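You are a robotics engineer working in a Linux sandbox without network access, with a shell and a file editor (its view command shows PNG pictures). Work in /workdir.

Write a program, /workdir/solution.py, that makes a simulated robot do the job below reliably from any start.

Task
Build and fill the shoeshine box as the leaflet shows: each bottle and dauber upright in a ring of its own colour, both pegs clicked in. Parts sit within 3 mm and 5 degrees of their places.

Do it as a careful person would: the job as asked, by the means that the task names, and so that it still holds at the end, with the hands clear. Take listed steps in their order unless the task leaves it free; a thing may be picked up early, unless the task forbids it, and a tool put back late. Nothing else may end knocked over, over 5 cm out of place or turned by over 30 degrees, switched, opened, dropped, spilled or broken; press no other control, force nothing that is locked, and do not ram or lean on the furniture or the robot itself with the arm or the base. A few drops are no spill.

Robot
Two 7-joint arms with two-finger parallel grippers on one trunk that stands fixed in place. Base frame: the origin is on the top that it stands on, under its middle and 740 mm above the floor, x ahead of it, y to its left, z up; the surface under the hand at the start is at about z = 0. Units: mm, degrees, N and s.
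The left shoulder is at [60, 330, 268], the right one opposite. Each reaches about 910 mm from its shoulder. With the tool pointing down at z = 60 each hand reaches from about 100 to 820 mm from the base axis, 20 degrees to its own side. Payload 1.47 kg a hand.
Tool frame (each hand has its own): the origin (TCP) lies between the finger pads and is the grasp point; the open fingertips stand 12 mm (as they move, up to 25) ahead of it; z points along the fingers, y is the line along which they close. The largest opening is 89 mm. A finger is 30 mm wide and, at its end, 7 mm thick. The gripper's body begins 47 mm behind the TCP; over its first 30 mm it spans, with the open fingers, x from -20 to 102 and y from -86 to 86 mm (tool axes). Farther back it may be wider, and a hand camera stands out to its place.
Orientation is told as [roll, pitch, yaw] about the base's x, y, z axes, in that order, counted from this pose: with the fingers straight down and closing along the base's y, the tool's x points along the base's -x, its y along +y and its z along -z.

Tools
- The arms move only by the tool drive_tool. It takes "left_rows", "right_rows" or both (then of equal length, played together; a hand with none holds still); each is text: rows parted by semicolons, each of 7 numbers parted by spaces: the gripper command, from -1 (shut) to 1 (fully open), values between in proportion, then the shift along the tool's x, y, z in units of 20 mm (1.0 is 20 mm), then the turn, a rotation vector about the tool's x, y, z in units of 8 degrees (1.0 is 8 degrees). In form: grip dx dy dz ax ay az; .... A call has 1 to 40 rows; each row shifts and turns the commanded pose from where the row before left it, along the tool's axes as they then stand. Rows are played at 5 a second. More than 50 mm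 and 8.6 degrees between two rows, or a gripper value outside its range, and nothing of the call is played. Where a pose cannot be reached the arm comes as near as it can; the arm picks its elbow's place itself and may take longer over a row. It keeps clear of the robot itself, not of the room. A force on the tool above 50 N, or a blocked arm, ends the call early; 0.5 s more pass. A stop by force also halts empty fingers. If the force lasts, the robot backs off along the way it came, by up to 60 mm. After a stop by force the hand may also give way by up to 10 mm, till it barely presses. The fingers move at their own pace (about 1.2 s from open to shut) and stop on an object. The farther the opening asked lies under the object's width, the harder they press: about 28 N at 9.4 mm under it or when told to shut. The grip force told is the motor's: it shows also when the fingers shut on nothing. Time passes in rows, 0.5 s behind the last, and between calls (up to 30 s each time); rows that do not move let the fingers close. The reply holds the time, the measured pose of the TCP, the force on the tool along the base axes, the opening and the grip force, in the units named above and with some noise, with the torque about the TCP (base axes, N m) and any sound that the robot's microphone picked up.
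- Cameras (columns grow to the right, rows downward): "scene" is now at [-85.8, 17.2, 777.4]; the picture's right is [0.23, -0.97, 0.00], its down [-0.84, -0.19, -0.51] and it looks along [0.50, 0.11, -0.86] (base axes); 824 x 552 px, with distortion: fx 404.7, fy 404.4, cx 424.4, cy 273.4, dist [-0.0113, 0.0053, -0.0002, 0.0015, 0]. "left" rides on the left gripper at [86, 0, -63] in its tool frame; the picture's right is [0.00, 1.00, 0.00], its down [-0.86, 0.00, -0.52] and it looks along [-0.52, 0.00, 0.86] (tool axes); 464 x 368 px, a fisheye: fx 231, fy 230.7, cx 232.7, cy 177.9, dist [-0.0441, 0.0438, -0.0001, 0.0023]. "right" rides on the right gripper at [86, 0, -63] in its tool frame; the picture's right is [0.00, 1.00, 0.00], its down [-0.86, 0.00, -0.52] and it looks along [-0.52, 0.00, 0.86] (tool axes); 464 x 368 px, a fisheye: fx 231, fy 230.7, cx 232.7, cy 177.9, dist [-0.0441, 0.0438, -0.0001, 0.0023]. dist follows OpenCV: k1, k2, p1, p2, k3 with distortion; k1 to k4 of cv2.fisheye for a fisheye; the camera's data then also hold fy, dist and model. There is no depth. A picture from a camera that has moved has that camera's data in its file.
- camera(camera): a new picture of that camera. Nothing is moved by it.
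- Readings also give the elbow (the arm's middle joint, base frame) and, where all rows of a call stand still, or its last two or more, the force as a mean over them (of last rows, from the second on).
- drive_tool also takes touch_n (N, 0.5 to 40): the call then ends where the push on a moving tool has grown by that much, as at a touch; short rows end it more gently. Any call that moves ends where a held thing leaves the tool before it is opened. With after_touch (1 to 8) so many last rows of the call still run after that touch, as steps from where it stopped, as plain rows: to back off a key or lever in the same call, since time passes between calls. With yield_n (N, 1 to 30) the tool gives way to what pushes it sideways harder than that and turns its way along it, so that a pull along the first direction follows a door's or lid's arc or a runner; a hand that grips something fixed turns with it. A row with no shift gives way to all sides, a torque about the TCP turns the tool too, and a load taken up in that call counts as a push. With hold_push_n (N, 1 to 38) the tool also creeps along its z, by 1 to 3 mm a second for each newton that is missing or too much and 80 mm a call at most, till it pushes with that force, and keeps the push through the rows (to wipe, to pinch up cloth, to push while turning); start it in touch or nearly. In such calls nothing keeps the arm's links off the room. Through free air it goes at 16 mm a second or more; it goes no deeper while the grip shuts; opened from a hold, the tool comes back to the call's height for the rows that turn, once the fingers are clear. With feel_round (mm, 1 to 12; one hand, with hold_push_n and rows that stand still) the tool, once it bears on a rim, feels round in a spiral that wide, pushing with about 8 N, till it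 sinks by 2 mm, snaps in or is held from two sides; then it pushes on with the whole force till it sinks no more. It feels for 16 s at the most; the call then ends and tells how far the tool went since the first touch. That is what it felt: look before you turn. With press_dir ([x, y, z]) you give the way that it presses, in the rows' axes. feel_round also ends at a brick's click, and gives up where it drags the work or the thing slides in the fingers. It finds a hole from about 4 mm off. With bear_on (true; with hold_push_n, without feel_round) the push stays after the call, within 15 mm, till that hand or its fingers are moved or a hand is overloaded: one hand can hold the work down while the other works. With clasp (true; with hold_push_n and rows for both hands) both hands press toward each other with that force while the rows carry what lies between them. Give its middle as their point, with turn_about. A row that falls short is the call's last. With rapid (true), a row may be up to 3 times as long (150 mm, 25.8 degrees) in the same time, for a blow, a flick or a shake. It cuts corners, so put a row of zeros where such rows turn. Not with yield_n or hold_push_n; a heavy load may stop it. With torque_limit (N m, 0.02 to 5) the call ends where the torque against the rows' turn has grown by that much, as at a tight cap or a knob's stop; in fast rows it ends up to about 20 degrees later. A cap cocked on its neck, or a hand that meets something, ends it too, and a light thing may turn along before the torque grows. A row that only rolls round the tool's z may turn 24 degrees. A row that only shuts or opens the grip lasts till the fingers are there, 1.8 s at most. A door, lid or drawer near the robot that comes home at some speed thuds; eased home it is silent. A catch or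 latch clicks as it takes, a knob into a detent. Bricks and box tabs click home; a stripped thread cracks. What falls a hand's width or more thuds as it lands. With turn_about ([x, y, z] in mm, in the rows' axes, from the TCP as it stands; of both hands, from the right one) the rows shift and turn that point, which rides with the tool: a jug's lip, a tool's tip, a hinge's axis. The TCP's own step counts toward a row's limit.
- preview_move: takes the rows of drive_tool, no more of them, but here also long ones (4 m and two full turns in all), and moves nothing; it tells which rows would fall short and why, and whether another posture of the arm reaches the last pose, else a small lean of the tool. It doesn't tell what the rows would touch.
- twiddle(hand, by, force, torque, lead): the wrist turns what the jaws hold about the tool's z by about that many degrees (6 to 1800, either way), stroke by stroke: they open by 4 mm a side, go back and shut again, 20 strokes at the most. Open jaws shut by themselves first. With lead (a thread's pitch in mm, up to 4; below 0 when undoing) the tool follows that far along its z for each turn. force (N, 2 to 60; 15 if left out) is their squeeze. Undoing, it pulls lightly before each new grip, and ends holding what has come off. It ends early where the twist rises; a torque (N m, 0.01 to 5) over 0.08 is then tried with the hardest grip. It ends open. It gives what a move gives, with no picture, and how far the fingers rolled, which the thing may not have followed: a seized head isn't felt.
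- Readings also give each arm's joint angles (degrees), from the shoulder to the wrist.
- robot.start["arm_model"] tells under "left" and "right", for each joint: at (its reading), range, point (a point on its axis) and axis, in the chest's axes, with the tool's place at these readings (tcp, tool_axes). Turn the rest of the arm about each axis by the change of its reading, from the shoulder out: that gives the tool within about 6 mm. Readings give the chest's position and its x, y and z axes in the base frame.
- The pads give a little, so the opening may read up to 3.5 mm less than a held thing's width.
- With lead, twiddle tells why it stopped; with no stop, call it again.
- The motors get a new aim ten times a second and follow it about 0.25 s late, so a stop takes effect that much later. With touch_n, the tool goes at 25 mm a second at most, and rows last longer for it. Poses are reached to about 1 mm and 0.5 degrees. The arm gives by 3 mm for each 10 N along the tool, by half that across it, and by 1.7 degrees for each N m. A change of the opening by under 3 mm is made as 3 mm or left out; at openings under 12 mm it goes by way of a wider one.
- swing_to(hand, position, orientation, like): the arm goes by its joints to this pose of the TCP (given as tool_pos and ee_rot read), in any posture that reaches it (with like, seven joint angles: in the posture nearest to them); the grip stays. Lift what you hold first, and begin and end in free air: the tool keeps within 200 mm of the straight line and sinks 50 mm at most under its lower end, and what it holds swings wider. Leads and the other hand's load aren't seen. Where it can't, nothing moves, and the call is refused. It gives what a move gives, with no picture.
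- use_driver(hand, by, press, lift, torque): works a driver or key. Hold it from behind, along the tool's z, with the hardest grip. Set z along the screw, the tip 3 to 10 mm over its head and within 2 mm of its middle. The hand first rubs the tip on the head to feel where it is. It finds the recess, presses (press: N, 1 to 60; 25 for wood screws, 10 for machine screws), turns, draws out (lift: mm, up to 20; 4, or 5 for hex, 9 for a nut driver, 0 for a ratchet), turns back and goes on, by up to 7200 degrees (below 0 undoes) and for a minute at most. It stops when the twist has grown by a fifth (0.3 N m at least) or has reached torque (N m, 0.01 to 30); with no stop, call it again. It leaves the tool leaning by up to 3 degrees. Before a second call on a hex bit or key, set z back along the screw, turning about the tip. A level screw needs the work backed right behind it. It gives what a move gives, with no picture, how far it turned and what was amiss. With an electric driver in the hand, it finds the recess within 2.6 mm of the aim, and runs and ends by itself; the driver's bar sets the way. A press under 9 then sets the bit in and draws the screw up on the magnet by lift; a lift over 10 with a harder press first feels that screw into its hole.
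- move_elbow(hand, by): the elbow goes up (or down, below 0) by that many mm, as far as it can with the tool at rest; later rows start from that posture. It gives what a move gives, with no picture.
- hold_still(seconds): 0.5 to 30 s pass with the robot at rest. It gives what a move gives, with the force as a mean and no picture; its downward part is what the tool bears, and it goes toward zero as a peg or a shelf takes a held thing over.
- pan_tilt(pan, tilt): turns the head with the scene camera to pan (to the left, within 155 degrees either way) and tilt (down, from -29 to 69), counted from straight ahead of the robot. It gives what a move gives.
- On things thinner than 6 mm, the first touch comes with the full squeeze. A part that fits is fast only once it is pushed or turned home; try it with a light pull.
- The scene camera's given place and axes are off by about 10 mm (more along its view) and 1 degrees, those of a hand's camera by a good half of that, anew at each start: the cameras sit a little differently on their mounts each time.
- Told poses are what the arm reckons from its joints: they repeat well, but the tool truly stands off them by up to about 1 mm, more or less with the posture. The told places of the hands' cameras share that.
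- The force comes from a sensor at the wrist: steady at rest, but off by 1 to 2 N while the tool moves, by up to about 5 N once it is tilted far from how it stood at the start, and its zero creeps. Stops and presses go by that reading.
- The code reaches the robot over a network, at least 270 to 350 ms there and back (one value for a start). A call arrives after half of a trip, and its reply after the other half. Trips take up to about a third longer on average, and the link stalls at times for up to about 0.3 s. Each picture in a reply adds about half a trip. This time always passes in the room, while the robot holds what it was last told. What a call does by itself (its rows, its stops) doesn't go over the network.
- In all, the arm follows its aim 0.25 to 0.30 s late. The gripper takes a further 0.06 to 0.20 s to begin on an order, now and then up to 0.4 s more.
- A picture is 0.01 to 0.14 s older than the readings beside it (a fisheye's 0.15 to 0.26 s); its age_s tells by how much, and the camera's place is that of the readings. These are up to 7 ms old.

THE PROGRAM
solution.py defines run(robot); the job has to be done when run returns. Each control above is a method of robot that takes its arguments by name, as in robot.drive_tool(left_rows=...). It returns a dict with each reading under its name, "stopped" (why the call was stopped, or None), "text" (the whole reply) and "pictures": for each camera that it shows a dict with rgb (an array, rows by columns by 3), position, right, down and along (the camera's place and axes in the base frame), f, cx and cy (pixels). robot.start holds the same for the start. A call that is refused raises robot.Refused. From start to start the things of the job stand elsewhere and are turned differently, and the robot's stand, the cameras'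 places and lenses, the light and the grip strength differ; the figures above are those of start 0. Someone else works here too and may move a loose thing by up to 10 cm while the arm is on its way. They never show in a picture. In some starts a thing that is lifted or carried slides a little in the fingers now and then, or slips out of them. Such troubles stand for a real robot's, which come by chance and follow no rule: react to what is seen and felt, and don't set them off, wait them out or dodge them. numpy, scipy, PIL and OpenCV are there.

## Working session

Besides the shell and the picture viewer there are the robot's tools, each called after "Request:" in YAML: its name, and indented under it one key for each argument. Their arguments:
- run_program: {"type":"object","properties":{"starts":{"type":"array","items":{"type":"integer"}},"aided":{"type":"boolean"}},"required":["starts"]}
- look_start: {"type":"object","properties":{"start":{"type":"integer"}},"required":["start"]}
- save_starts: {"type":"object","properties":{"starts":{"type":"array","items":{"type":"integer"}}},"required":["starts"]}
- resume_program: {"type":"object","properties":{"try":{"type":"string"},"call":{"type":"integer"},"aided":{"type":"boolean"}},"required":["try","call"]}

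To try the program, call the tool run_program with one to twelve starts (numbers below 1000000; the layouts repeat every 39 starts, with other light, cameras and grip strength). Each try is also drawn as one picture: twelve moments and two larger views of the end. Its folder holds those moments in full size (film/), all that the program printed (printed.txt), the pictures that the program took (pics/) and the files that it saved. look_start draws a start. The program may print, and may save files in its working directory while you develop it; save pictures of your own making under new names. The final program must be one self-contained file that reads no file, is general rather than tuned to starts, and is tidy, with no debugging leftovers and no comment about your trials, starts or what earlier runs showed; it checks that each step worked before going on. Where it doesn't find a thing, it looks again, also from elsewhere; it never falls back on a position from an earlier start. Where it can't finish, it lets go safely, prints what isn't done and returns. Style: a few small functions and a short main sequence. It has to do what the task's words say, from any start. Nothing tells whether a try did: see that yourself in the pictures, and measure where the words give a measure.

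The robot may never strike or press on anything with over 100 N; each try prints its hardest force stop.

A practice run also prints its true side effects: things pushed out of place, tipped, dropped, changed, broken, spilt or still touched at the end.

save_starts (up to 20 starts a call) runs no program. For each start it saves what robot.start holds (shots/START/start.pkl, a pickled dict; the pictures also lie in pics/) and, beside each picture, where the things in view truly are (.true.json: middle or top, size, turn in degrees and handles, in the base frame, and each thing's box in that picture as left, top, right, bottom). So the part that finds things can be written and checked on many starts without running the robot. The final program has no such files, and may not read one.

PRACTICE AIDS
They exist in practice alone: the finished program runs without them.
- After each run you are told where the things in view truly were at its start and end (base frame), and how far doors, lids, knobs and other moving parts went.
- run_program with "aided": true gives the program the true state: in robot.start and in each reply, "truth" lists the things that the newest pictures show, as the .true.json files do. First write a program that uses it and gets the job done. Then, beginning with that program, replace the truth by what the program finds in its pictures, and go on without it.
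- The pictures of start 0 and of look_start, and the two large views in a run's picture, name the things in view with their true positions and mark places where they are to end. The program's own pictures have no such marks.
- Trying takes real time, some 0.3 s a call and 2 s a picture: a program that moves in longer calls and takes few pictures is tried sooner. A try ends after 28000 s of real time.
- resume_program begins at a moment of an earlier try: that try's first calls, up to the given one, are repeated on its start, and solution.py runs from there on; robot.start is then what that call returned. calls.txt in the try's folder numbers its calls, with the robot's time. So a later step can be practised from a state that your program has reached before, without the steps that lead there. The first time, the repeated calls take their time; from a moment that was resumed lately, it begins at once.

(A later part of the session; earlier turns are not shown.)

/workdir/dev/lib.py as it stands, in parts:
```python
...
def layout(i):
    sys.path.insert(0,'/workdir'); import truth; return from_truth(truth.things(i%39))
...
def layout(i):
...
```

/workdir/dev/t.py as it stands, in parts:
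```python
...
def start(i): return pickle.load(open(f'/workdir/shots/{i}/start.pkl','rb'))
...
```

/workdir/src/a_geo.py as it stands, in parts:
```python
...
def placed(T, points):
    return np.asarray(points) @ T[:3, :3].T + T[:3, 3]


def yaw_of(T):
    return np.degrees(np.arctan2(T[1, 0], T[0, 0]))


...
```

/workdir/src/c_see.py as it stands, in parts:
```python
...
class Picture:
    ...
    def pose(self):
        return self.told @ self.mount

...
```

```bash
cd /workdir; cat src/c_see.py; cat dev/lib.py dev/s6.py
```

```text
# ---------------------------------------------------------------- seeing

CAMERA = pose(86.25, 0, -63, pitch=-31.17) @ pose(yaw=90)


class Thing:
    def __init__(self, kind, T, colour=None):
        self.kind, self.pose, self.colour, self.shape = kind, T, colour, SHAPES[kind]

    def __str__(self):
        return f'{self.colour} {self.kind}' if self.colour else self.kind

    def hides(self, points, eye):
        back = inv(self.pose)
        return self.shape.hides(placed(back, points), placed(back, eye))


class Picture:
    """A hand camera's picture. Its mount is the correction that leads from the told place to the true one."""

    def __init__(self, data, mount):
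        self.data, self.mount, self.rgb = data, mount, data['rgb']
        self.told = pose(*data['position'])
        self.told[:3, :3] = Rotation.from_matrix(np.c_[data['right'], data['down'], data['along']]).as_matrix()
        self.light = (self.rgb.astype(np.float32) / 255) ** 1.3

    @property
    def pose(self):
        return self.told @ self.mount

    def project(self, points):
        d = self.data
        x, y, z = np.moveaxis(placed(inv(self.pose), points), -1, 0)
        r = np.hypot(x, y) + 1e-9
        angle = np.minimum(np.arctan2(r, z), 1.5)
        scale = angle * np.polyval(np.r_[d['dist'][::-1], 1], angle ** 2) / r
        return np.stack([d['cx'] + d['f'] * x * scale, d['cy'] + d['fy'] * y * scale], -1)

    def leave_out(self, spheres):
        """Mark where the picture shows neither the robot's own parts nor the dark rim of the lens."""
        self.open = np.zeros(self.rgb.shape[:2], np.uint8)
        cv2.circle(self.open, (int(self.data['cx']), int(self.data['cy'])), 236, 1, -1)
        self.open[:4] = self.open[-4:] = self.open[:, :4] = self.open[:, -4:] = 0
        local = placed(inv(self.pose), spheres[:, :3])
        ahead = local[:, 2] > spheres[:, 3] + 12
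        size = 1.1 * self.data['f'] * np.arcsin(spheres[ahead, 3] / norm(local[ahead], axis=1)) + 3
        for (u, v), r in zip(self.project(spheres[ahead, :3]), size):
            cv2.circle(self.open, (int(u), int(v)), int(r), 0, -1)

    def balance(self):
        """Tints (red over green, green over blue, brightness) as they differ from the grey of the table."""
        table = self.project(np.array(list(product(range(0, 700, 8), range(-600, 600, 8), [0]))))
        red, green, blue = np.log(cv2.GaussianBlur(self.rgb, (0, 0), .6).astype(np.float32) + 8).transpose(2, 0, 1)
        self.tints = np.dstack([red - green, green - blue, np.maximum(np.maximum(red, green), blue)])
        seen, grey = sample(self.tints, table[sample(self.open, table) > 0]), np.zeros(3)
        for _ in range(3):
            off = norm((seen - grey)[:, :2], axis=1)
            grey = np.median(seen[off <= np.quantile(off, .35)], axis=0)
        self.tints -= np.float32(grey)

    def beside(self, things):
        """Where the picture shows none of these things."""
        free = self.open.copy()
        for thing in things:
            for solid in thing.shape.solids:
                corners = placed(thing.pose, np.vstack(solid))
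                hull = cv2.convexHull(self.project(np.vstack(corners + corners[:, None]) / 2).round().astype(np.int32))
                cv2.fillConvexPoly(free, hull, 0)
                cv2.polylines(free, [hull], True, 0, 2)
        return free

    def match(self, thing, others, reach):
        """For points on the thing's edges: how their pixel moves with them, the gap to an edge, and its strength."""
        eye = self.pose[:3, 3]
        edges = thing.shape.edges(placed(inv(thing.pose), eye))
        points, ways = placed(thing.pose, edges[:, :3]), edges[:, 3:] @ thing.pose[:3, :3].T
        pixels = self.project(points)
        seen = sample(self.open, pixels) > 0
        for other in others:
            if other is not thing:
                seen[seen] = ~other.hides(points[seen], eye)
        points, ways, pixels = points[seen], ways[seen], pixels[seen]
        slope = self.project(points[:, None] + np.eye(3)) - pixels[:, None]
        way = np.einsum('ni,nij->nj', ways, slope)
        way /= norm(way, axis=1, keepdims=True) + 1e-9
        across = way[:, ::-1] * [-1, 1]
        aside, ahead = [abs(a @ pixels.T - (a * pixels).sum(1, keepdims=True)) for a in (across, way)]
        lone = ~((aside > .5) & (aside < 3) & (ahead < 2.2)).any(1) | (reach > 3)
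        gap, strength = self.nearest_edge(pixels[lone], way[lone], across[lone], reach)
        return points[lone], np.einsum('nij,nj->ni', slope[lone], across[lone]), gap, strength

    def nearest_edge(self, pixels, way, across, reach):
        steps = np.arange(-reach - 2, reach + 2.1, .5)
        line = pixels[:, None] + steps[:, None] * across[:, None]
        light = sum(sample(self.light, line + k * way[:, None], cv2.INTER_CUBIC) for k in (-1.2, 0, 1.2)) / 3
        light = light * 200 / (abs(light).mean((1, 2), keepdims=True) + 1e-3) ** .23
        rise = norm(light[:, 4:] + light[:, 3:-1] - light[:, 1:-3] - light[:, :-4], axis=2) / 5
        steps, rows, expected = steps[3:-3], np.arange(len(pixels)), np.zeros(len(pixels))
        if reach > 4:
            shifts = np.array([s for s in product(steps[::2], repeat=2) if norm(s) <= steps[-1]])
            votes = np.minimum(rise, 20)[rows, np.rint(2 * (shifts @ across.T - steps[0])).astype(int) + 1].sum(1)
            expected = across @ shifts[np.argmax(votes * (1 - .1 * norm(shifts, axis=1) / reach))]
        peaks = (rise[:, 1:-1] >= rise[:, :-2]) & (rise[:, 1:-1] > rise[:, 2:])
        worth = peaks * np.sqrt(rise[:, 1:-1]) * np.exp(-((steps - expected[:, None]) / min(reach, 4)) ** 2)
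        best = worth.argmax(1)
        a, b, c = rise[rows, best], rise[rows, best + 1], rise[rows, best + 2]
        gap = steps[best] + np.clip(.25 * (a - c) / (a - 2 * b + c - 1e-9), -.5, .5)
        return gap, np.clip((b - 4) / 10, 0, 1) * peaks[rows, best]


def sample(image, pixels, method=cv2.INTER_NEAREST):
    if not pixels.size:
        return np.zeros(pixels.shape[:-1] + image.shape[2:])
    values = cv2.remap(image, pixels.reshape(len(pixels), -1, 2).astype(np.float32), None, method)
    return values.reshape(pixels.shape[:-1] + image.shape[2:])


def levers(T, points, pulls):
    """How the pulls at these points grow with a step of the body at pose T."""
    pulls = pulls @ T[:3, :3]
    return np.c_[pulls, np.radians(np.cross(placed(inv(T), points), pulls))]


def fit(slacks, pictures, others=(), reaches=(10, 4, 2, 2), mount_slack=(0,) * 6):
    """Move the things, each within its slack, till their edges lie on those in the pictures.

    Gives for each thing the share of its edges that were found there.
    """
    things = list(slacks)
    firmness = 1 / (np.concatenate([*slacks.values(), mount_slack]) + 1e-3) ** 2
    gone = np.zeros(len(firmness))
    for reach in reaches:
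        blocks = []
        for picture, (k, thing) in product(pictures, enumerate(things)):
            points, pulls, gap, strength = picture.match(thing, {*things, *others}, reach)
            block = np.zeros((len(gap), len(gone)))
            block[:, 6 * k:6 * k + 6] = levers(thing.pose, points, pulls)
            block[:, -6:] = -levers(picture.pose, points, pulls)
            blocks.append((block, gap, strength, np.full(len(gap), k)))
        slope, gap, strength, owner = map(np.concatenate, zip(*blocks))
        step = np.zeros(len(gone))
        for width in reach * np.array([1, .5, .25, .2, .2]):
            weighted = slope.T * strength / (1 + ((slope @ step - gap) / width) ** 2)
            step = np.linalg.solve(weighted @ slope + np.diag(firmness), weighted @ gap - firmness * gone)
        gone += step
        for thing, own in zip(things, step.reshape(-1, 6)):
            thing.pose = thing.pose @ screw(own)
        pictures[0].mount[:] = pictures[0].mount @ screw(step[-6:])
    found = (strength > .2) & (abs(slope @ step - gap) < 1)
    return [found[owner == k].sum() / max((owner == k).sum(), 25) for k in range(len(things))]


# ---------------------------------------------------------------- finding

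MATERIALS = {  # the middle and the spread of their tints
    'oak': ((.31, .35, 0), (.13, .16, 1)), 'walnut': ((.33, .24, -.3), (.14, .17, 1)),
    'pine': ((.17, .33, .15), (.11, .15, .7)), 'brass': ((.25, .85, 0), (.22, .36, 1)),
    'paper': ((.05, .08, .5), (.12, .14, .33)), 'black': ((.02, 0, -1.2), (.13, .13, .9)),
    'brown': ((.37, .22, -.4), (.16, .17, .9)), 'red': ((.95, .03, 0), (.42, .17, 1)),
    'blue': ((-.24, -.48, -.2), (.25, .28, 1)),
}
LOOKS = {  # materials, or None for the thing's own colour, and the heights where they show
    'frame': (('walnut', 11), ('walnut', 125)), 'plate': (('pine', 7),), 'rest': (('walnut', 15), ('brass', 26)),
    'bar': (('oak', 23),), 'board': (('oak', 49),), 'block': (('pine', 31),), 'leaflet': (('paper', 8),),
    'bottle': ((None, 86), (None, 55)), 'dauber': ((None, 78), ('pine', 34)), 'peg': (('brass', 36),),
}
COLOURS = ('black', 'brown', 'red', 'blue')
FOOT = {'board': 6}
ROUND = ('bottle', 'dauber', 'peg')
YAWS = {'plate': range(0, 360, 4), 'rest': range(0, 360, 4), 'frame': range(0, 180, 3), 'bar': range(0, 180, 3),
        'board': range(0, 180, 2), 'block': range(0, 180, 10), 'leaflet': range(-30, 31, 2)}
TABLE = (-40, 800, -800, 800)
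CELL = 2.5


def layer(pictures, masks, material, z, area):
    """From above: how much the pictures agree that this material is at height z."""
    size = [int((area[k + 1] - area[k]) / CELL / 4) for k in (0, 2)]
    x, y = np.meshgrid(*[area[2 * k] + (np.arange(size[k]) * 4 + 1.5) * CELL for k in (0, 1)])
    middle, spread = np.float32(MATERIALS[material])
    total, views = 0, .4
    for picture, mask in zip(pictures, masks):
        off = ((picture.tints - middle) ** 2) @ spread ** -2
        like = mask / (1 + off * off * off)
        pixels = cv2.resize(picture.project(np.dstack([x, y, z + 0 * x])), None, fx=4, fy=4)
        total, views = total + sample(like, pixels, cv2.INTER_LINEAR), views + sample(mask, pixels)
    return np.float32(total / views)


def stencil(shape, z):
    """From above: weights for the shape's section at height z, and against a band around it."""
    reach = int(max(norm(s[..., :2], axis=2).max() for s in shape.solids) / CELL) + 6
    x, y = np.meshgrid(*[np.arange(-reach, reach + 1) * CELL] * 2)
    depth = (np.tensordot(np.dstack([x, y, z + 0 * x]), shape.planes[..., :3], (2, 2)) + shape.planes[..., 3]).max(3)
    inside = (depth <= 0).any(2)
    for cx, cy, _, radius in shape.circles:
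        inside &= np.hypot(x - cx, y - cy) > radius
    band = ndimage.binary_dilation(inside, iterations=5) & ~ndimage.binary_dilation(inside)
    return np.float32(inside / inside.sum() - band / band.sum())


def spot(thing, pictures, known, area=TABLE):
    """Put the thing where the pictures look most like it, apart from the known things. Gives the likeness."""
    masks, foot, best = [p.beside(known) for p in pictures], FOOT.get(thing.kind, 0), -1
    pairs = [(layer(pictures, masks, material or thing.colour, foot + z, area), stencil(thing.shape, z))
             for material, z in LOOKS[thing.kind]]
    for yaw in YAWS.get(thing.kind, [0]):
        turn = cv2.getRotationMatrix2D((len(pairs[0][1]) // 2,) * 2, -yaw, 1)
        score = np.mean([cv2.filter2D(seen, -1, cv2.warpAffine(weights, turn, weights.shape), borderType=cv2.BORDER_CONSTANT)
                         for seen, weights in pairs], axis=0)
        _, top, _, (u, v) = cv2.minMaxLoc(score)
        if top > best:
            best, thing.pose = top, pose(area[0] + u * CELL, area[2] + v * CELL, foot, yaw)
    return best
import pickle,glob,time,sys,os
for _f in sorted(glob.glob('/workdir/src/*.py')): exec(compile(open(_f).read(),_f,'exec'))
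np.set_printoptions(precision=2,suppress=True,linewidth=170)
def save(name,rgb): cv2.imwrite('/workdir/v/'+name+'.png',np.ascontiguousarray(rgb[...,::-1]))
def grid(ims,n):
    h=max(i.shape[0] for i in ims); w=max(i.shape[1] for i in ims)
    ims=[np.pad(i if i.ndim==3 else np.dstack([i]*3),((0,h-i.shape[0]+2),(0,w-i.shape[1]+2),(0,0))) for i in ims]
    while len(ims)%n: ims.append(np.zeros_like(ims[0]))
    return np.vstack([np.hstack(ims[k:k+n]) for k in range(0,len(ims),n)])
KIND={'shoeshine frame':'frame','side board':'board','cream bottle':'bottle','cream dauber':'dauber','hole plate':'plate','top bar':'bar','footrest':'rest','lock peg':'peg'}
def from_truth(ts):
    return [Thing(KIND[t['name']],pose(*t['centre'][:2],t['foot_top_z'][0],t['yaw'])) for t in ts if t['name'] in KIND]
def layout(i):
    sys.path.insert(0,'/workdir'); import truth; return from_truth(truth.things(i%39))
def overlay(p,things,others=(),s=2,mask=True):
    im=cv2.resize((255*(p.rgb/255.)**.8).astype(np.uint8),None,fx=s,fy=s,interpolation=cv2.INTER_CUBIC)
    if mask:
        c,_=cv2.findContours(cv2.resize(p.open,None,fx=s,fy=s,interpolation=0),cv2.RETR_LIST,cv2.CHAIN_APPROX_NONE); cv2.drawContours(im,c,-1,(255,255,0),1)
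    for t in things:
        X,g,gap,st=p.match(t,{*things,*others},2)
        for u,a,b in zip(p.project(X),gap,st):
            cv2.circle(im,tuple(((u+.5)*s-.5).round().astype(int)),1,(0,255,0) if b>.2 and abs(a)<1 else (255,0,255),-1)
    return im[::-1,::-1]
def layout(i):
    import json; ts=[]
    for c in('scene','left','right'):
        for t in json.load(open(f'/workdir/shots/{i%39}/pics/000_{c}.true.json'))['things']:
            if not any(o['centre']==t['centre'] for o in ts): ts.append(t)
    T=from_truth(ts)
    for k in('bottle','dauber'):
        for t,c in zip([t for t in T if t.kind==k],('black','brown','red','blue')): t.colour=c
    return T
SURVEYS=sorted(glob.glob('/workdir/runs/01[01]_start*/survey.pkl'))
def num(f): return int(f.split('start')[1].split('/')[0])
exec(open('/workdir/dev/lib.py').read())
COL=np.vstack([rod((60,s*330,0),(60,s*330,300),56) for s in(1,-1)]+[MAST])
ims=[]
def detect(f):
    i=num(f); m,log=pickle.load(open(f,'rb')); t0=time.time()
    mounts={h:np.eye(4) for h in('left','right')}
    P=[Picture(p,mounts[c]) for c,p,r,t in log if c!='scene']
    def prep():
        for p in P: p.leave_out(np.vstack([COL,moved(p.told@inv(CAMERA),hand_balls(89))])); p.balance()
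    prep(); known=[]; S={}
    for k in('frame','plate','rest'):
        t=Thing(k,None); S[t]=[spot(t,P,known)]; known.append(t)
    for h in mounts:
        q=fit({t:(10,10,0,0,0,5) for t in known},[p for p in P if p.mount is mounts[h]],reaches=(14,6,4,3,2),mount_slack=(5,5,6,1,1,1))
    for t,v in zip(known,q): S[t].append(v)
    prep()
    for k,c in [('leaflet',None),('bar',None),('board',None),('board',None),('block',None)]+list(product(('bottle','dauber'),COLOURS))+[('peg',None)]*2:
        t=Thing(k,None,c); S[t]=[spot(t,P,known,(400,900,-800,800) if k=='leaflet' else TABLE)]
        S[t]+=fit({t:(10,10,10,2,2,5) if k=='leaflet' else (10,10,0,0,0,0 if k in ROUND else 5)},P,known,reaches=(14,6,3) if k=='leaflet' else (5,3,2)); known.append(t)
    T=layout(i); s=''
    for t in known:
        c=[o for o in T if o.kind==t.kind and o.colour==t.colour]
        if c:
            e=min((between(o.pose,t.pose) for o in c),key=lambda e:norm(e[:2])); a=0 if t.kind in ROUND else abs(e[5]); a=min(a,180-a) if t.kind in('frame','bar','board') else a
            bad=norm(e[:2])>3.5 or a>1.5
            if bad: s+=' BAD[%s %.0f %.0f %s]'%(t,norm(e[:2]),a,np.array(S[t]))
        elif t.kind=='leaflet': s+=' %s %s %.1f'%(t.kind[0],between(pose(yaw=yaw_of(t.pose)),t.pose).round(1),yaw_of(t.pose))
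        ALL.setdefault(str(t),[]).append(S[t])
    print(i,'%.0fs'%(time.time()-t0),s,flush=True)
    ims.append(overlay(P[7],known,s=1,mask=False))
ALL={}
for f in SURVEYS[int(sys.argv[1]):int(sys.argv[2])]: detect(f)
for k,v in ALL.items(): print(k.ljust(14),np.min(v,0),np.median(v,0))
save('b',grid(ims,4))
```

```bash
cd /workdir; cat dev/survey0.py
```

```text
exec(open('/workdir/src/a_geo.py').read())
import pickle
def chain(m,q):
    T=pose(z=268); P=[];A=[]
    for p,a,d in zip(np.array(m['point']),np.array(m['axis']),np.array(q)-m['at']):
        P.append(placed(T,p)); A.append(T[:3,:3]@a)
        T=T@pose(*p)@screw(np.r_[0,0,0,a*d])@pose(*-p)
    E=pose(*m['tcp']); E[:3,:3]=np.transpose(m['tool_axes'])
    return T@E,np.array(P),np.array(A)
def solve(m,s,T):
    az=np.degrees(np.arctan2(T[1,3]-330*s,T[0,3]-60)); q=np.array([-s*az,-10,0,120,0,70,s*wrapped(yaw_of(T)-az)]); free=[0,1,3,4,5,6]
    for _ in range(30):
        E,P,A=chain(m,q); e=np.r_[T[:3,3]-E[:3,3],E[:3,:3]@between(E,T)[3:]*3.5]
        if norm(e)<.1: return q
        J=np.c_[np.cross(A,E[:3,3]-P)*np.pi/180,3.5*A].T[:,free]
        d=np.linalg.solve(J.T@J+.03*np.eye(6),J.T@e); q[free]+=d*min(1,20/abs(d).max())
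    return q
VIEWS=[(330,560,380,40,-15),(470,300,400,0,-20),(400,0,380,-10,-10),(200,30,380,-90,-10),(330,130,380,90,-10),(150,620,360,85,-10)]
def run(robot):
    log=[]; last=[robot.start]
    def swing(h,s,v):
        x,y,z,a,l=v; T=downward(x,s*y,z,s*a,l); q=solve(robot.start['arm_model'][h],s,T)
        e=Rotation.from_matrix((T@pose(pitch=180))[:3,:3]).as_euler('xyz',degrees=True)
        try: last[0]=robot.swing_to(hand=h,position=T[:3,3].tolist(),orientation=e.tolist(),like=q.tolist())
        except robot.Refused as x: print('REFUSED',h,v,x); return
        if abs(q-last[0][h+'_joint angles']).max()>3 or last[0]['stopped']: print(h,v,q.round(),last[0][h+'_joint angles'],last[0]['stopped'])
    def look(c):
        r=robot.camera(camera=c); log.append((c,r['pictures'][c],{k:v for k,v in last[0].items() if k not in('pictures','arm_model','text')},r.get('truth')))
    swing('left',1,VIEWS[-1]); swing('right',-1,VIEWS[-1])
    last[0]=robot.pan_tilt(pan=0,tilt=62); look('scene')
    for h,s in(('left',1),('right',-1)):
        for v in VIEWS: swing(h,s,v); look(h)
    pickle.dump((robot.start['arm_model'],log),open('survey.pkl','wb'))
    print('t',last[0]['t'])
```

View /workdir/start0/pics/000_scene.png

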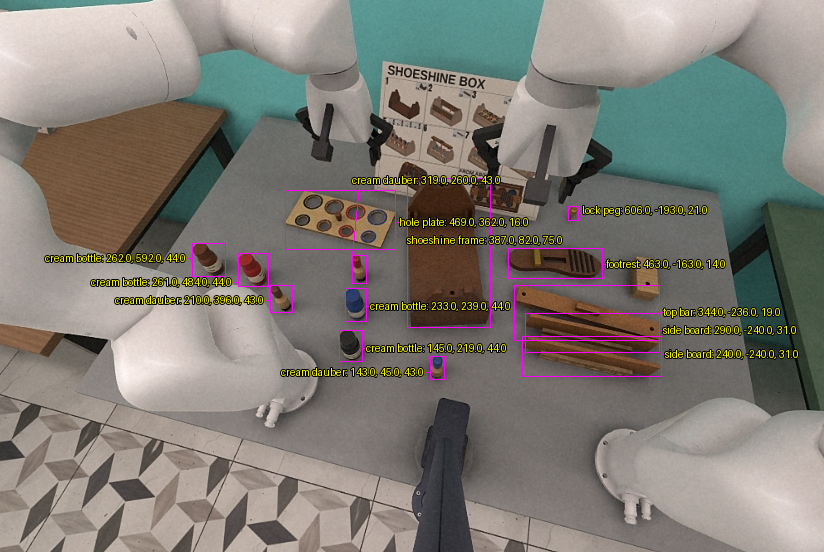

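```bash
cd /workdir; cat dev/mv.py; cat dev/lay.py; ls v | head -80; python3 -c "
import pickle
s=pickle.load(open('shots/0/start.pkl','rb'))
print(s.keys()); print(s['arm_model']['left']); print(s['arm_model']['right'])"
```

```text
BASE={'left':np.array([60,330,0.]),'right':np.array([60,-330,0.])}
CAM=np.array([86,0,-63.]); ALONG=np.array([-.5176,0,.8556])
def rz(a): return Rot.from_euler('z',a,degrees=True).as_matrix()
def rv(v): return Rot.from_rotvec(v,degrees=True).as_matrix()
def polar(h,p,R):
    d=p-BASE[h]; az=np.degrees(np.arctan2(d[1],d[0])); Q=rz(-az)@R
    ax=np.cross([0,0,-1.],Q[:,2]); s=np.linalg.norm(ax); lean=ax/(s+1e-12)*np.degrees(np.arctan2(s,-Q[2,2]))
    x=(rv(-lean)@Q)[:,0]
    return np.array([np.hypot(d[0],d[1]),az,d[2],np.degrees(np.arctan2(x[1],x[0])),lean[0],lean[1]])
def unpolar(h,c):
    return BASE[h]+rz(c[1])@[c[0],0,c[2]], rz(c[1])@rv([c[4],c[5],0])@ori(0,0,180+c[3])
def fk(m,q):
    R=np.eye(3); t=np.zeros(3); P=[];A=[]
    for p,a,d in zip(np.array(m['point']),np.array(m['axis']),np.radians(np.array(q)-m['at'])):
        P.append(R@p+t); A.append(R@a)
        Q=Rot.from_rotvec(a/np.linalg.norm(a)*d).as_matrix(); t=t+R@(p-Q@p); R=R@Q
    return R@m['tcp']+t+[0,0,268], R@np.array(m['tool_axes']).T, np.array(P)+[0,0,268],np.array(A)
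def ik(m,h,p,R):
    c=polar(h,p,R); s=-1 if h=='left' else 1
    q=np.array([s*c[1],-10,0,120,0,70,-s*c[3]]); free=[0,1,3,4,5,6]
    for _ in range(40):
        t,Q,P,A=fk(m,q); e=np.r_[p-t,200*Rot.from_matrix(R@Q.T).as_rotvec()]
        if np.abs(e).max()<.05: break
        J=np.c_[np.cross(A,t-P),200*A].T[:,free]
        d=np.degrees(np.linalg.solve(J.T@J+100*np.eye(6),J.T@e)); q[free]+=d*min(1,20/np.abs(d).max())
    return q,np.abs(e).max()
class Hand:
    def __init__(s,robot,name):
        s.r=robot; s.n=name; s.grip=1.0; s.last=robot.start; s.sync(); s.model=robot.start.get('arm_model',{}).get(name)
    @property
    def p(s): return np.array(s.last[s.n+'_tool_pos'],float)
    @property
    def R(s): return ori(*s.last[s.n+'_ee_rot'])
    @property
    def F(s): return np.array(s.last[s.n+'_wrist_force'],float)
    @property
    def q(s): return s.last[s.n+'_joint angles']
    def sync(s): s.cp,s.cR=s.p,s.R
    def play(s,poses,**k):
        for i in range(0,len(poses),40):
            rows=[]
            for p,R in poses[i:i+40]:
                rows.append([s.grip,*(s.cR.T@(p-s.cp)/20),*(Rot.from_matrix(s.cR.T@R).as_rotvec(degrees=True)/8)]); s.cp,s.cR=np.array(p,float),R
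            s.last=s.r.drive_tool(**{s.n+'_rows':'; '.join(' '.join('%.5f'%v for v in r) for r in rows)},**k)
            if s.last['stopped']: print('STOPPED',s.last['stopped']); s.sync(); break
        return s.last
    def line(s,p,R=None,step=40,rest=0,**k):
        R=s.cR if R is None else R; p=np.array(p,float)
        w=Rot.from_matrix(s.cR.T@R).as_rotvec(degrees=True)
        n=int(max(1,np.ceil(np.linalg.norm(p-s.cp)/step),np.ceil(np.linalg.norm(w)/8)))
        return s.play([(s.cp+(p-s.cp)*i/n,s.cR@rv(w*i/n)) for i in range(1,n+1)]+[(p,R)]*rest,**k)
    def go(s,p,R=None,step=40,rest=2):
        R=s.cR if R is None else R; p=np.array(p,float)
        a,b=polar(s.n,s.cp,s.cR),polar(s.n,p,R); d=b-a
        n=int(np.ceil(max(1,np.linalg.norm([d[0],d[2],np.radians(d[1])*max(a[0],b[0])])/step,(abs(d[1]+d[3])+np.hypot(d[4],d[5])+abs(d[1])*np.radians(max(np.hypot(*a[4:]),np.hypot(*b[4:]))))/8,abs(d[3])/16)))
        return s.play([unpolar(s.n,a+d*i/n) for i in range(1,n+1)]+[(p,R)]*rest)
    def swing(s,p,R):
        q,e=ik(s.model,s.n,np.array(p,float),R)
        s.last=s.r.swing_to(hand=s.n,position=[float(v) for v in p],orientation=[float(v) for v in rpy(R)],like=[float(v) for v in q]); s.sync()
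        print('swing',np.round(q),round(e,2),s.q)
    def fingers(s,w):
        s.grip=float(np.clip(w/44.5-1,-1,1)); return s.play([(s.cp,s.cR)])
    def look(s): return s.r.camera(camera=s.n)['pictures'][s.n]
    def view(s,X,d,R):
        s.go(np.array(X)-R@ALONG*d-R@CAM,R,rest=3); 
        print('view',np.round(s.p-s.cp,1),np.round(rpy(s.R@s.cR.T@DOWN),1),np.round(s.q))
        return s.look()
def aim(az,pitch=0):
    "tool with the camera on the side az, leaning by pitch toward the camera's side"
    return rz(az)@rv([0,pitch,0])@ori(0,0,180)
from t import *
ims=[]
for i in range(39):
    im=np.full((240,400,3),255,np.uint8); s=.27
    P=lambda x,y:(int(190-y*s),int(215-x*s))
    for y,r in ((330,63),(-330,63)): cv2.circle(im,P(60,y),int(r*s),(150,150,150),-1)
    for t in things(i):
        x,y,_=t['centre']; a,b,_=t['size']; c=Rot.from_euler('z',t['yaw'],degrees=True).as_matrix()[:2,:2]
        col={'cream bottle':(255,0,0),'cream dauber':(0,0,255),'lock peg':(0,160,0)}.get(t['name'],(0,0,0))
        if a==b: cv2.circle(im,P(x,y),int(a/2*s+.5),col,-1)
        else:
            q=np.array([[1,1],[1,-1],[-1,-1],[-1,1]])*[a/2,b/2]@c.T+[x,y]
            cv2.polylines(im,[np.array([P(*v) for v in q])],True,col,1,cv2.LINE_AA)
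    cv2.putText(im,str(i),(5,20),0,.7,(0,0,0),2); ims.append(im)
    T=[t for t in things(i) if t['name'] in('cream bottle','cream dauber','lock peg')]
    for t in T:
        x,y,_=t['centre']; d=min(np.hypot(x-60,y-330),np.hypot(x-60,y+330))
        if d<190 or x<110 or t['tilt']: print(i,t['name'],x,y,'d base %.0f'%d,'tilt',t['tilt'])
save('a',grid(ims,5))
for i in (0,1,2,3):
    for c,p in start(i)['pictures'].items(): print(i,c,p['f'],p['fy'],p['cx'],p['cy'],p['dist'],p['rgb'].shape)
a.png
b.png
g8.png
dict_keys(['stopped', 'text', 't', 'left_tool_pos', 'left_ee_rot', 'left_wrist_force', 'left_moment', 'left_grip_width', 'left_grip_force', 'left_joint angles', 'left_elbow', 'right_tool_pos', 'right_ee_rot', 'right_wrist_force', 'right_moment', 'right_grip_width', 'right_grip_force', 'right_joint angles', 'right_elbow', 'chest position', 'chest axes', 'head pan, tilt', 'pictures', 'arm_model'])
{'at': [50.07, -26.24, -35.83, 129.39, -15.68, 73.0, -158.18], 'range': [[-175.0, 175.0], [-116.0, 118.0], [-175.0, 175.0], [-3.0, 181.0], [-175.0, 175.0], [-95.0, 178.0], [-175.0, 175.0]], 'point': [[60.0, 330.0, 0.0], [60.0, 330.0, 0.0], [-23.1, 429.3, 262.8], [24.9, 419.8, 281.7], [357.0, 309.3, 252.9], [357.0, 309.3, 252.9], [427.6, 281.0, 156.0]], 'axis': [[0.0, 0.0, -1.0], [0.7668, 0.6418, 0.0], [0.2838, -0.3391, -0.8969], [0.2847, 0.923, -0.2588], [-0.8877, 0.3558, 0.2922], [0.3719, 0.9283, -0.0003], [0.0, 0.0004, 1.0]], 'slides': [False, False, False, False, False, False, False], 'tcp': [427.6, 280.9, 6.2], 'tool_axes': [[-1.0, 0.0003, 0.0], [0.0003, 1.0, -0.0004], [0.0, -0.0004, -1.0]]}
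{'at': [40.5, -16.04, 6.95, 108.31, 1.87, 87.58, -133.0], 'range': [[-175.0, 175.0], [-116.0, 118.0], [-175.0, 175.0], [-3.0, 181.0], [-175.0, 175.0], [-95.0, 178.0], [-175.0, 175.0]], 'point': [[60.0, -330.0, 0.0], [60.0, -330.0, 0.0], [-1.6, -382.6, 281.6], [32.4, -345.2, 296.0], [265.6, -90.4, 359.2], [265.6, -90.4, 359.2], [317.5, -34.7, 262.2]], 'axis': [[0.0, 0.0, 1.0], [-0.6494, 0.7604, 0.0], [-0.2101, -0.1794, 0.9611], [-0.7331, 0.6793, -0.0334], [0.6801, 0.7319, -0.0416], [-0.7326, 0.6807, -0.0008], [0.0009, -0.0001, -1.0]], 'slides': [False, False, False, False, False, False, False], 'tcp': [317.6, -34.8, 112.4], 'tool_axes': [[-1.0, -0.0018, -0.0009], [-0.0018, 1.0, -0.0001], [0.0009, -0.0001, -1.0]]}
```

```bash
cd /workdir; cat > dev/r1.py <<'E'
exec(open('/workdir/dev/lib.py').read())
for i in range(39):
    T=layout(i); F=[t for t in T if t.kind=='frame'][0].pose
    L=np.array([60,330]);R=np.array([60,-330])
    ring=placed(F,[[x,y,0] for x in(-87,87) for y in(-35,35)])[:,:2]; peg=placed(F,[[x,0,0] for x in(-134,134)])[:,:2]
    d=lambda P,B:norm(P-B,axis=-1)
    print(i,'frame %4.0f %4.0f %4.0f'%(F[0,3],F[1,3],yaw_of(F)),'ringL %3.0f-%3.0f'%(d(ring,L).min(),d(ring,L).max()),'pegR %3.0f-%3.0f'%(d(peg,R).min(),d(peg,R).max()),' '.join('%s%s%3.0f'%(t.kind[:2],'L' if t.pose[1,3]>0 else 'R',min(d(t.pose[:2,3],L),d(t.pose[:2,3],R))) for t in T if t.kind in('plate','bar','rest','peg','board')),len(T))
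E
python3 dev/r1.py; cd dev; python3 lay.py >/dev/null
```

```text
0 frame  387   82 -164 ringL 334-493 pegR 424-640 boR201 boR247 plL410 baR299 reR436 peR653 peR563 16
1 frame  242  -91   -4 ringL 392-533 pegR 253-390 boR180 boR230 plL378 baR295 reR466 peR115 peR412 16
2 frame  222   41    6 ringL 273-403 pegR 358-485 boR180 boR230 plL476 baR318 reR406 peR509 peR474 16
3 frame  285 -131 -172 ringL 458-578 pegR 203-419 boR211 boR255 plL409 baR547 reR499 peR210 peR603 16
4 frame  326   70  -96 ringL 294-456 pegR 367-602 boR201 boR247 plL399 baR286 reR529 peR354 peR420 16
5 frame  311 -129  -84 ringL 429-617 pegR 274-410 boR211 boR255 plL443 baR322 reR482 peR499 peR474 16
6 frame  231 -157  177 ringL 456-585 pegR 184-347 boR211 boR255 plL326 baR329 reR552 peR573 peR155 16
7 frame  321   45   -5 ringL 300-475 pegR 407-536 boR136 boR184 plL370 baR295 reR524 peR371 peR361 16
8 frame  235  -67  176 ringL 367-509 pegR 275-400 boR180 boR230 plL378 baR289 reR381 peR504 peR444 16
9 frame  420  -85   70 ringL 480-625 pegR 336-550 boR190 boR238 plL531 baR554 reR448 peR520 peR406 16
10 frame  357   36  173 ringL 329-509 pegR 416-554 boR201 boR247 plL493 baR330 reR535 peR246 peR540 16
11 frame  326   29   -3 ringL 318-489 pegR 389-533 boR136 boR184 plL438 baR268 reR441 peR365 peR487 16
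12 frame  365   28   99 ringL 339-521 pegR 396-567 boR130 boR180 plL398 baR256 reR417 peR371 peR567 16
13 frame  258  -15   67 ringL 321-481 pegR 241-505 boR180 boR230 plL404 baR302 reR412 peR119 peR491 16
14 frame  290  115  -88 ringL 231-403 pegR 390-621 boR191 boR228 plL347 baR292 reR437 peR263 peR375 16
15 frame  328 -215  -89 ringL 514-701 pegR 271-364 boR277 boR311 plL474 baR372 reR634 peR475 peR513 16
16 frame  229   73  -95 ringL 219-398 pegR 312-566 boR184 boR233 plL370 baR307 reR442 peR539 peR453 16
17 frame  265 -174  123 ringL 452-636 pegR 281-299 boR277 boR311 plL551 baR369 reR431 peR265 peR402 16
18 frame  325  180  -90 ringL 238-382 pegR 460-696 boR262 boR298 plL386 baR348 reR442 peR565 peR411 16
19 frame  353 -261  -13 ringL 579-743 pegR 190-425 boR277 boR311 plL462 baR400 reR436 peR595 peR595 16
20 frame  395 -194  180 ringL 548-700 pegR 243-488 boR211 boR255 plL484 baR327 reR400 peR507 peR466 16
21 frame  263  -34  -79 ringL 323-510 pegR 282-463 boR130 boR180 plL403 baR264 reR374 peR468 peR552 16
22 frame  385 -215  -46 ringL 542-727 pegR 314-418 boR277 boR311 plL502 baR646 reR408 peR316 peR467 16
23 frame  218   64  -79 ringL 216-403 pegR 320-542 boR201 boR247 plL387 baR328 reR549 peR374 peR562 16
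24 frame  340  -32  -89 ringL 368-549 pegR 327-514 boR180 boR230 plL369 baR529 reR391 peR305 peR474 16
25 frame  256 -139  178 ringL 445-580 pegR 205-379 boR211 boR255 plL423 baR479 reR482 peR493 peR447 16
26 frame  368   56  -28 ringL 320-505 pegR 487-535 boR184 boR233 plL462 baR303 reR552 peR400 peR209 16
27 frame  163  -14  -91 ringL 266-453 pegR 208-462 boR180 boR230 plL422 baR437 reR414 peR514 peR467 16
28 frame  340 -103    1 ringL 443-594 pegR 268-473 boR190 boR238 plL388 baR336 reR455 peR342 peR149 16
29 frame  274   43  -84 ringL 266-451 pegR 331-544 boR136 boR184 plL446 baR233 reR328 peR479 peR415 16
30 frame  384 -173  179 ringL 524-678 pegR 248-483 boR211 boR255 plL408 baR335 reR387 peR278 peR456 16
31 frame  321   44  -86 ringL 298-478 pegR 362-567 boR136 boR184 plL428 baR230 reR365 peR537 peR506 16
32 frame  345 -209  -91 ringL 517-703 pegR 283-384 boR277 boR311 plL450 baR391 reR565 peR425 peR573 16
33 frame  323  -35  -90 ringL 360-541 pegR 308-503 boR180 boR230 plL398 baR312 reR526 peR474 peR578 16
34 frame  183 -118   79 ringL 371-558 pegR 126-374 boR211 boR255 plL509 baR285 reR399 peR158 peR419 16
35 frame  390   15 -175 ringL 375-542 pegR 387-585 boR201 boR247 plL368 baR312 reR441 peR440 peR563 16
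36 frame  294  -80  -93 ringL 380-564 pegR 255-453 boR143 boR190 plL488 baR258 reR377 peR122 peR474 16
37 frame  302  191  -89 ringL 212-358 pegR 458-697 boR262 boR298 plL394 baR326 reR591 peR344 peL479 16
38 frame  246  -79  -25 ringL 362-539 pegR 314-364 boR211 boR255 plL413 baR309 reR416 peR534 peR476 16
```

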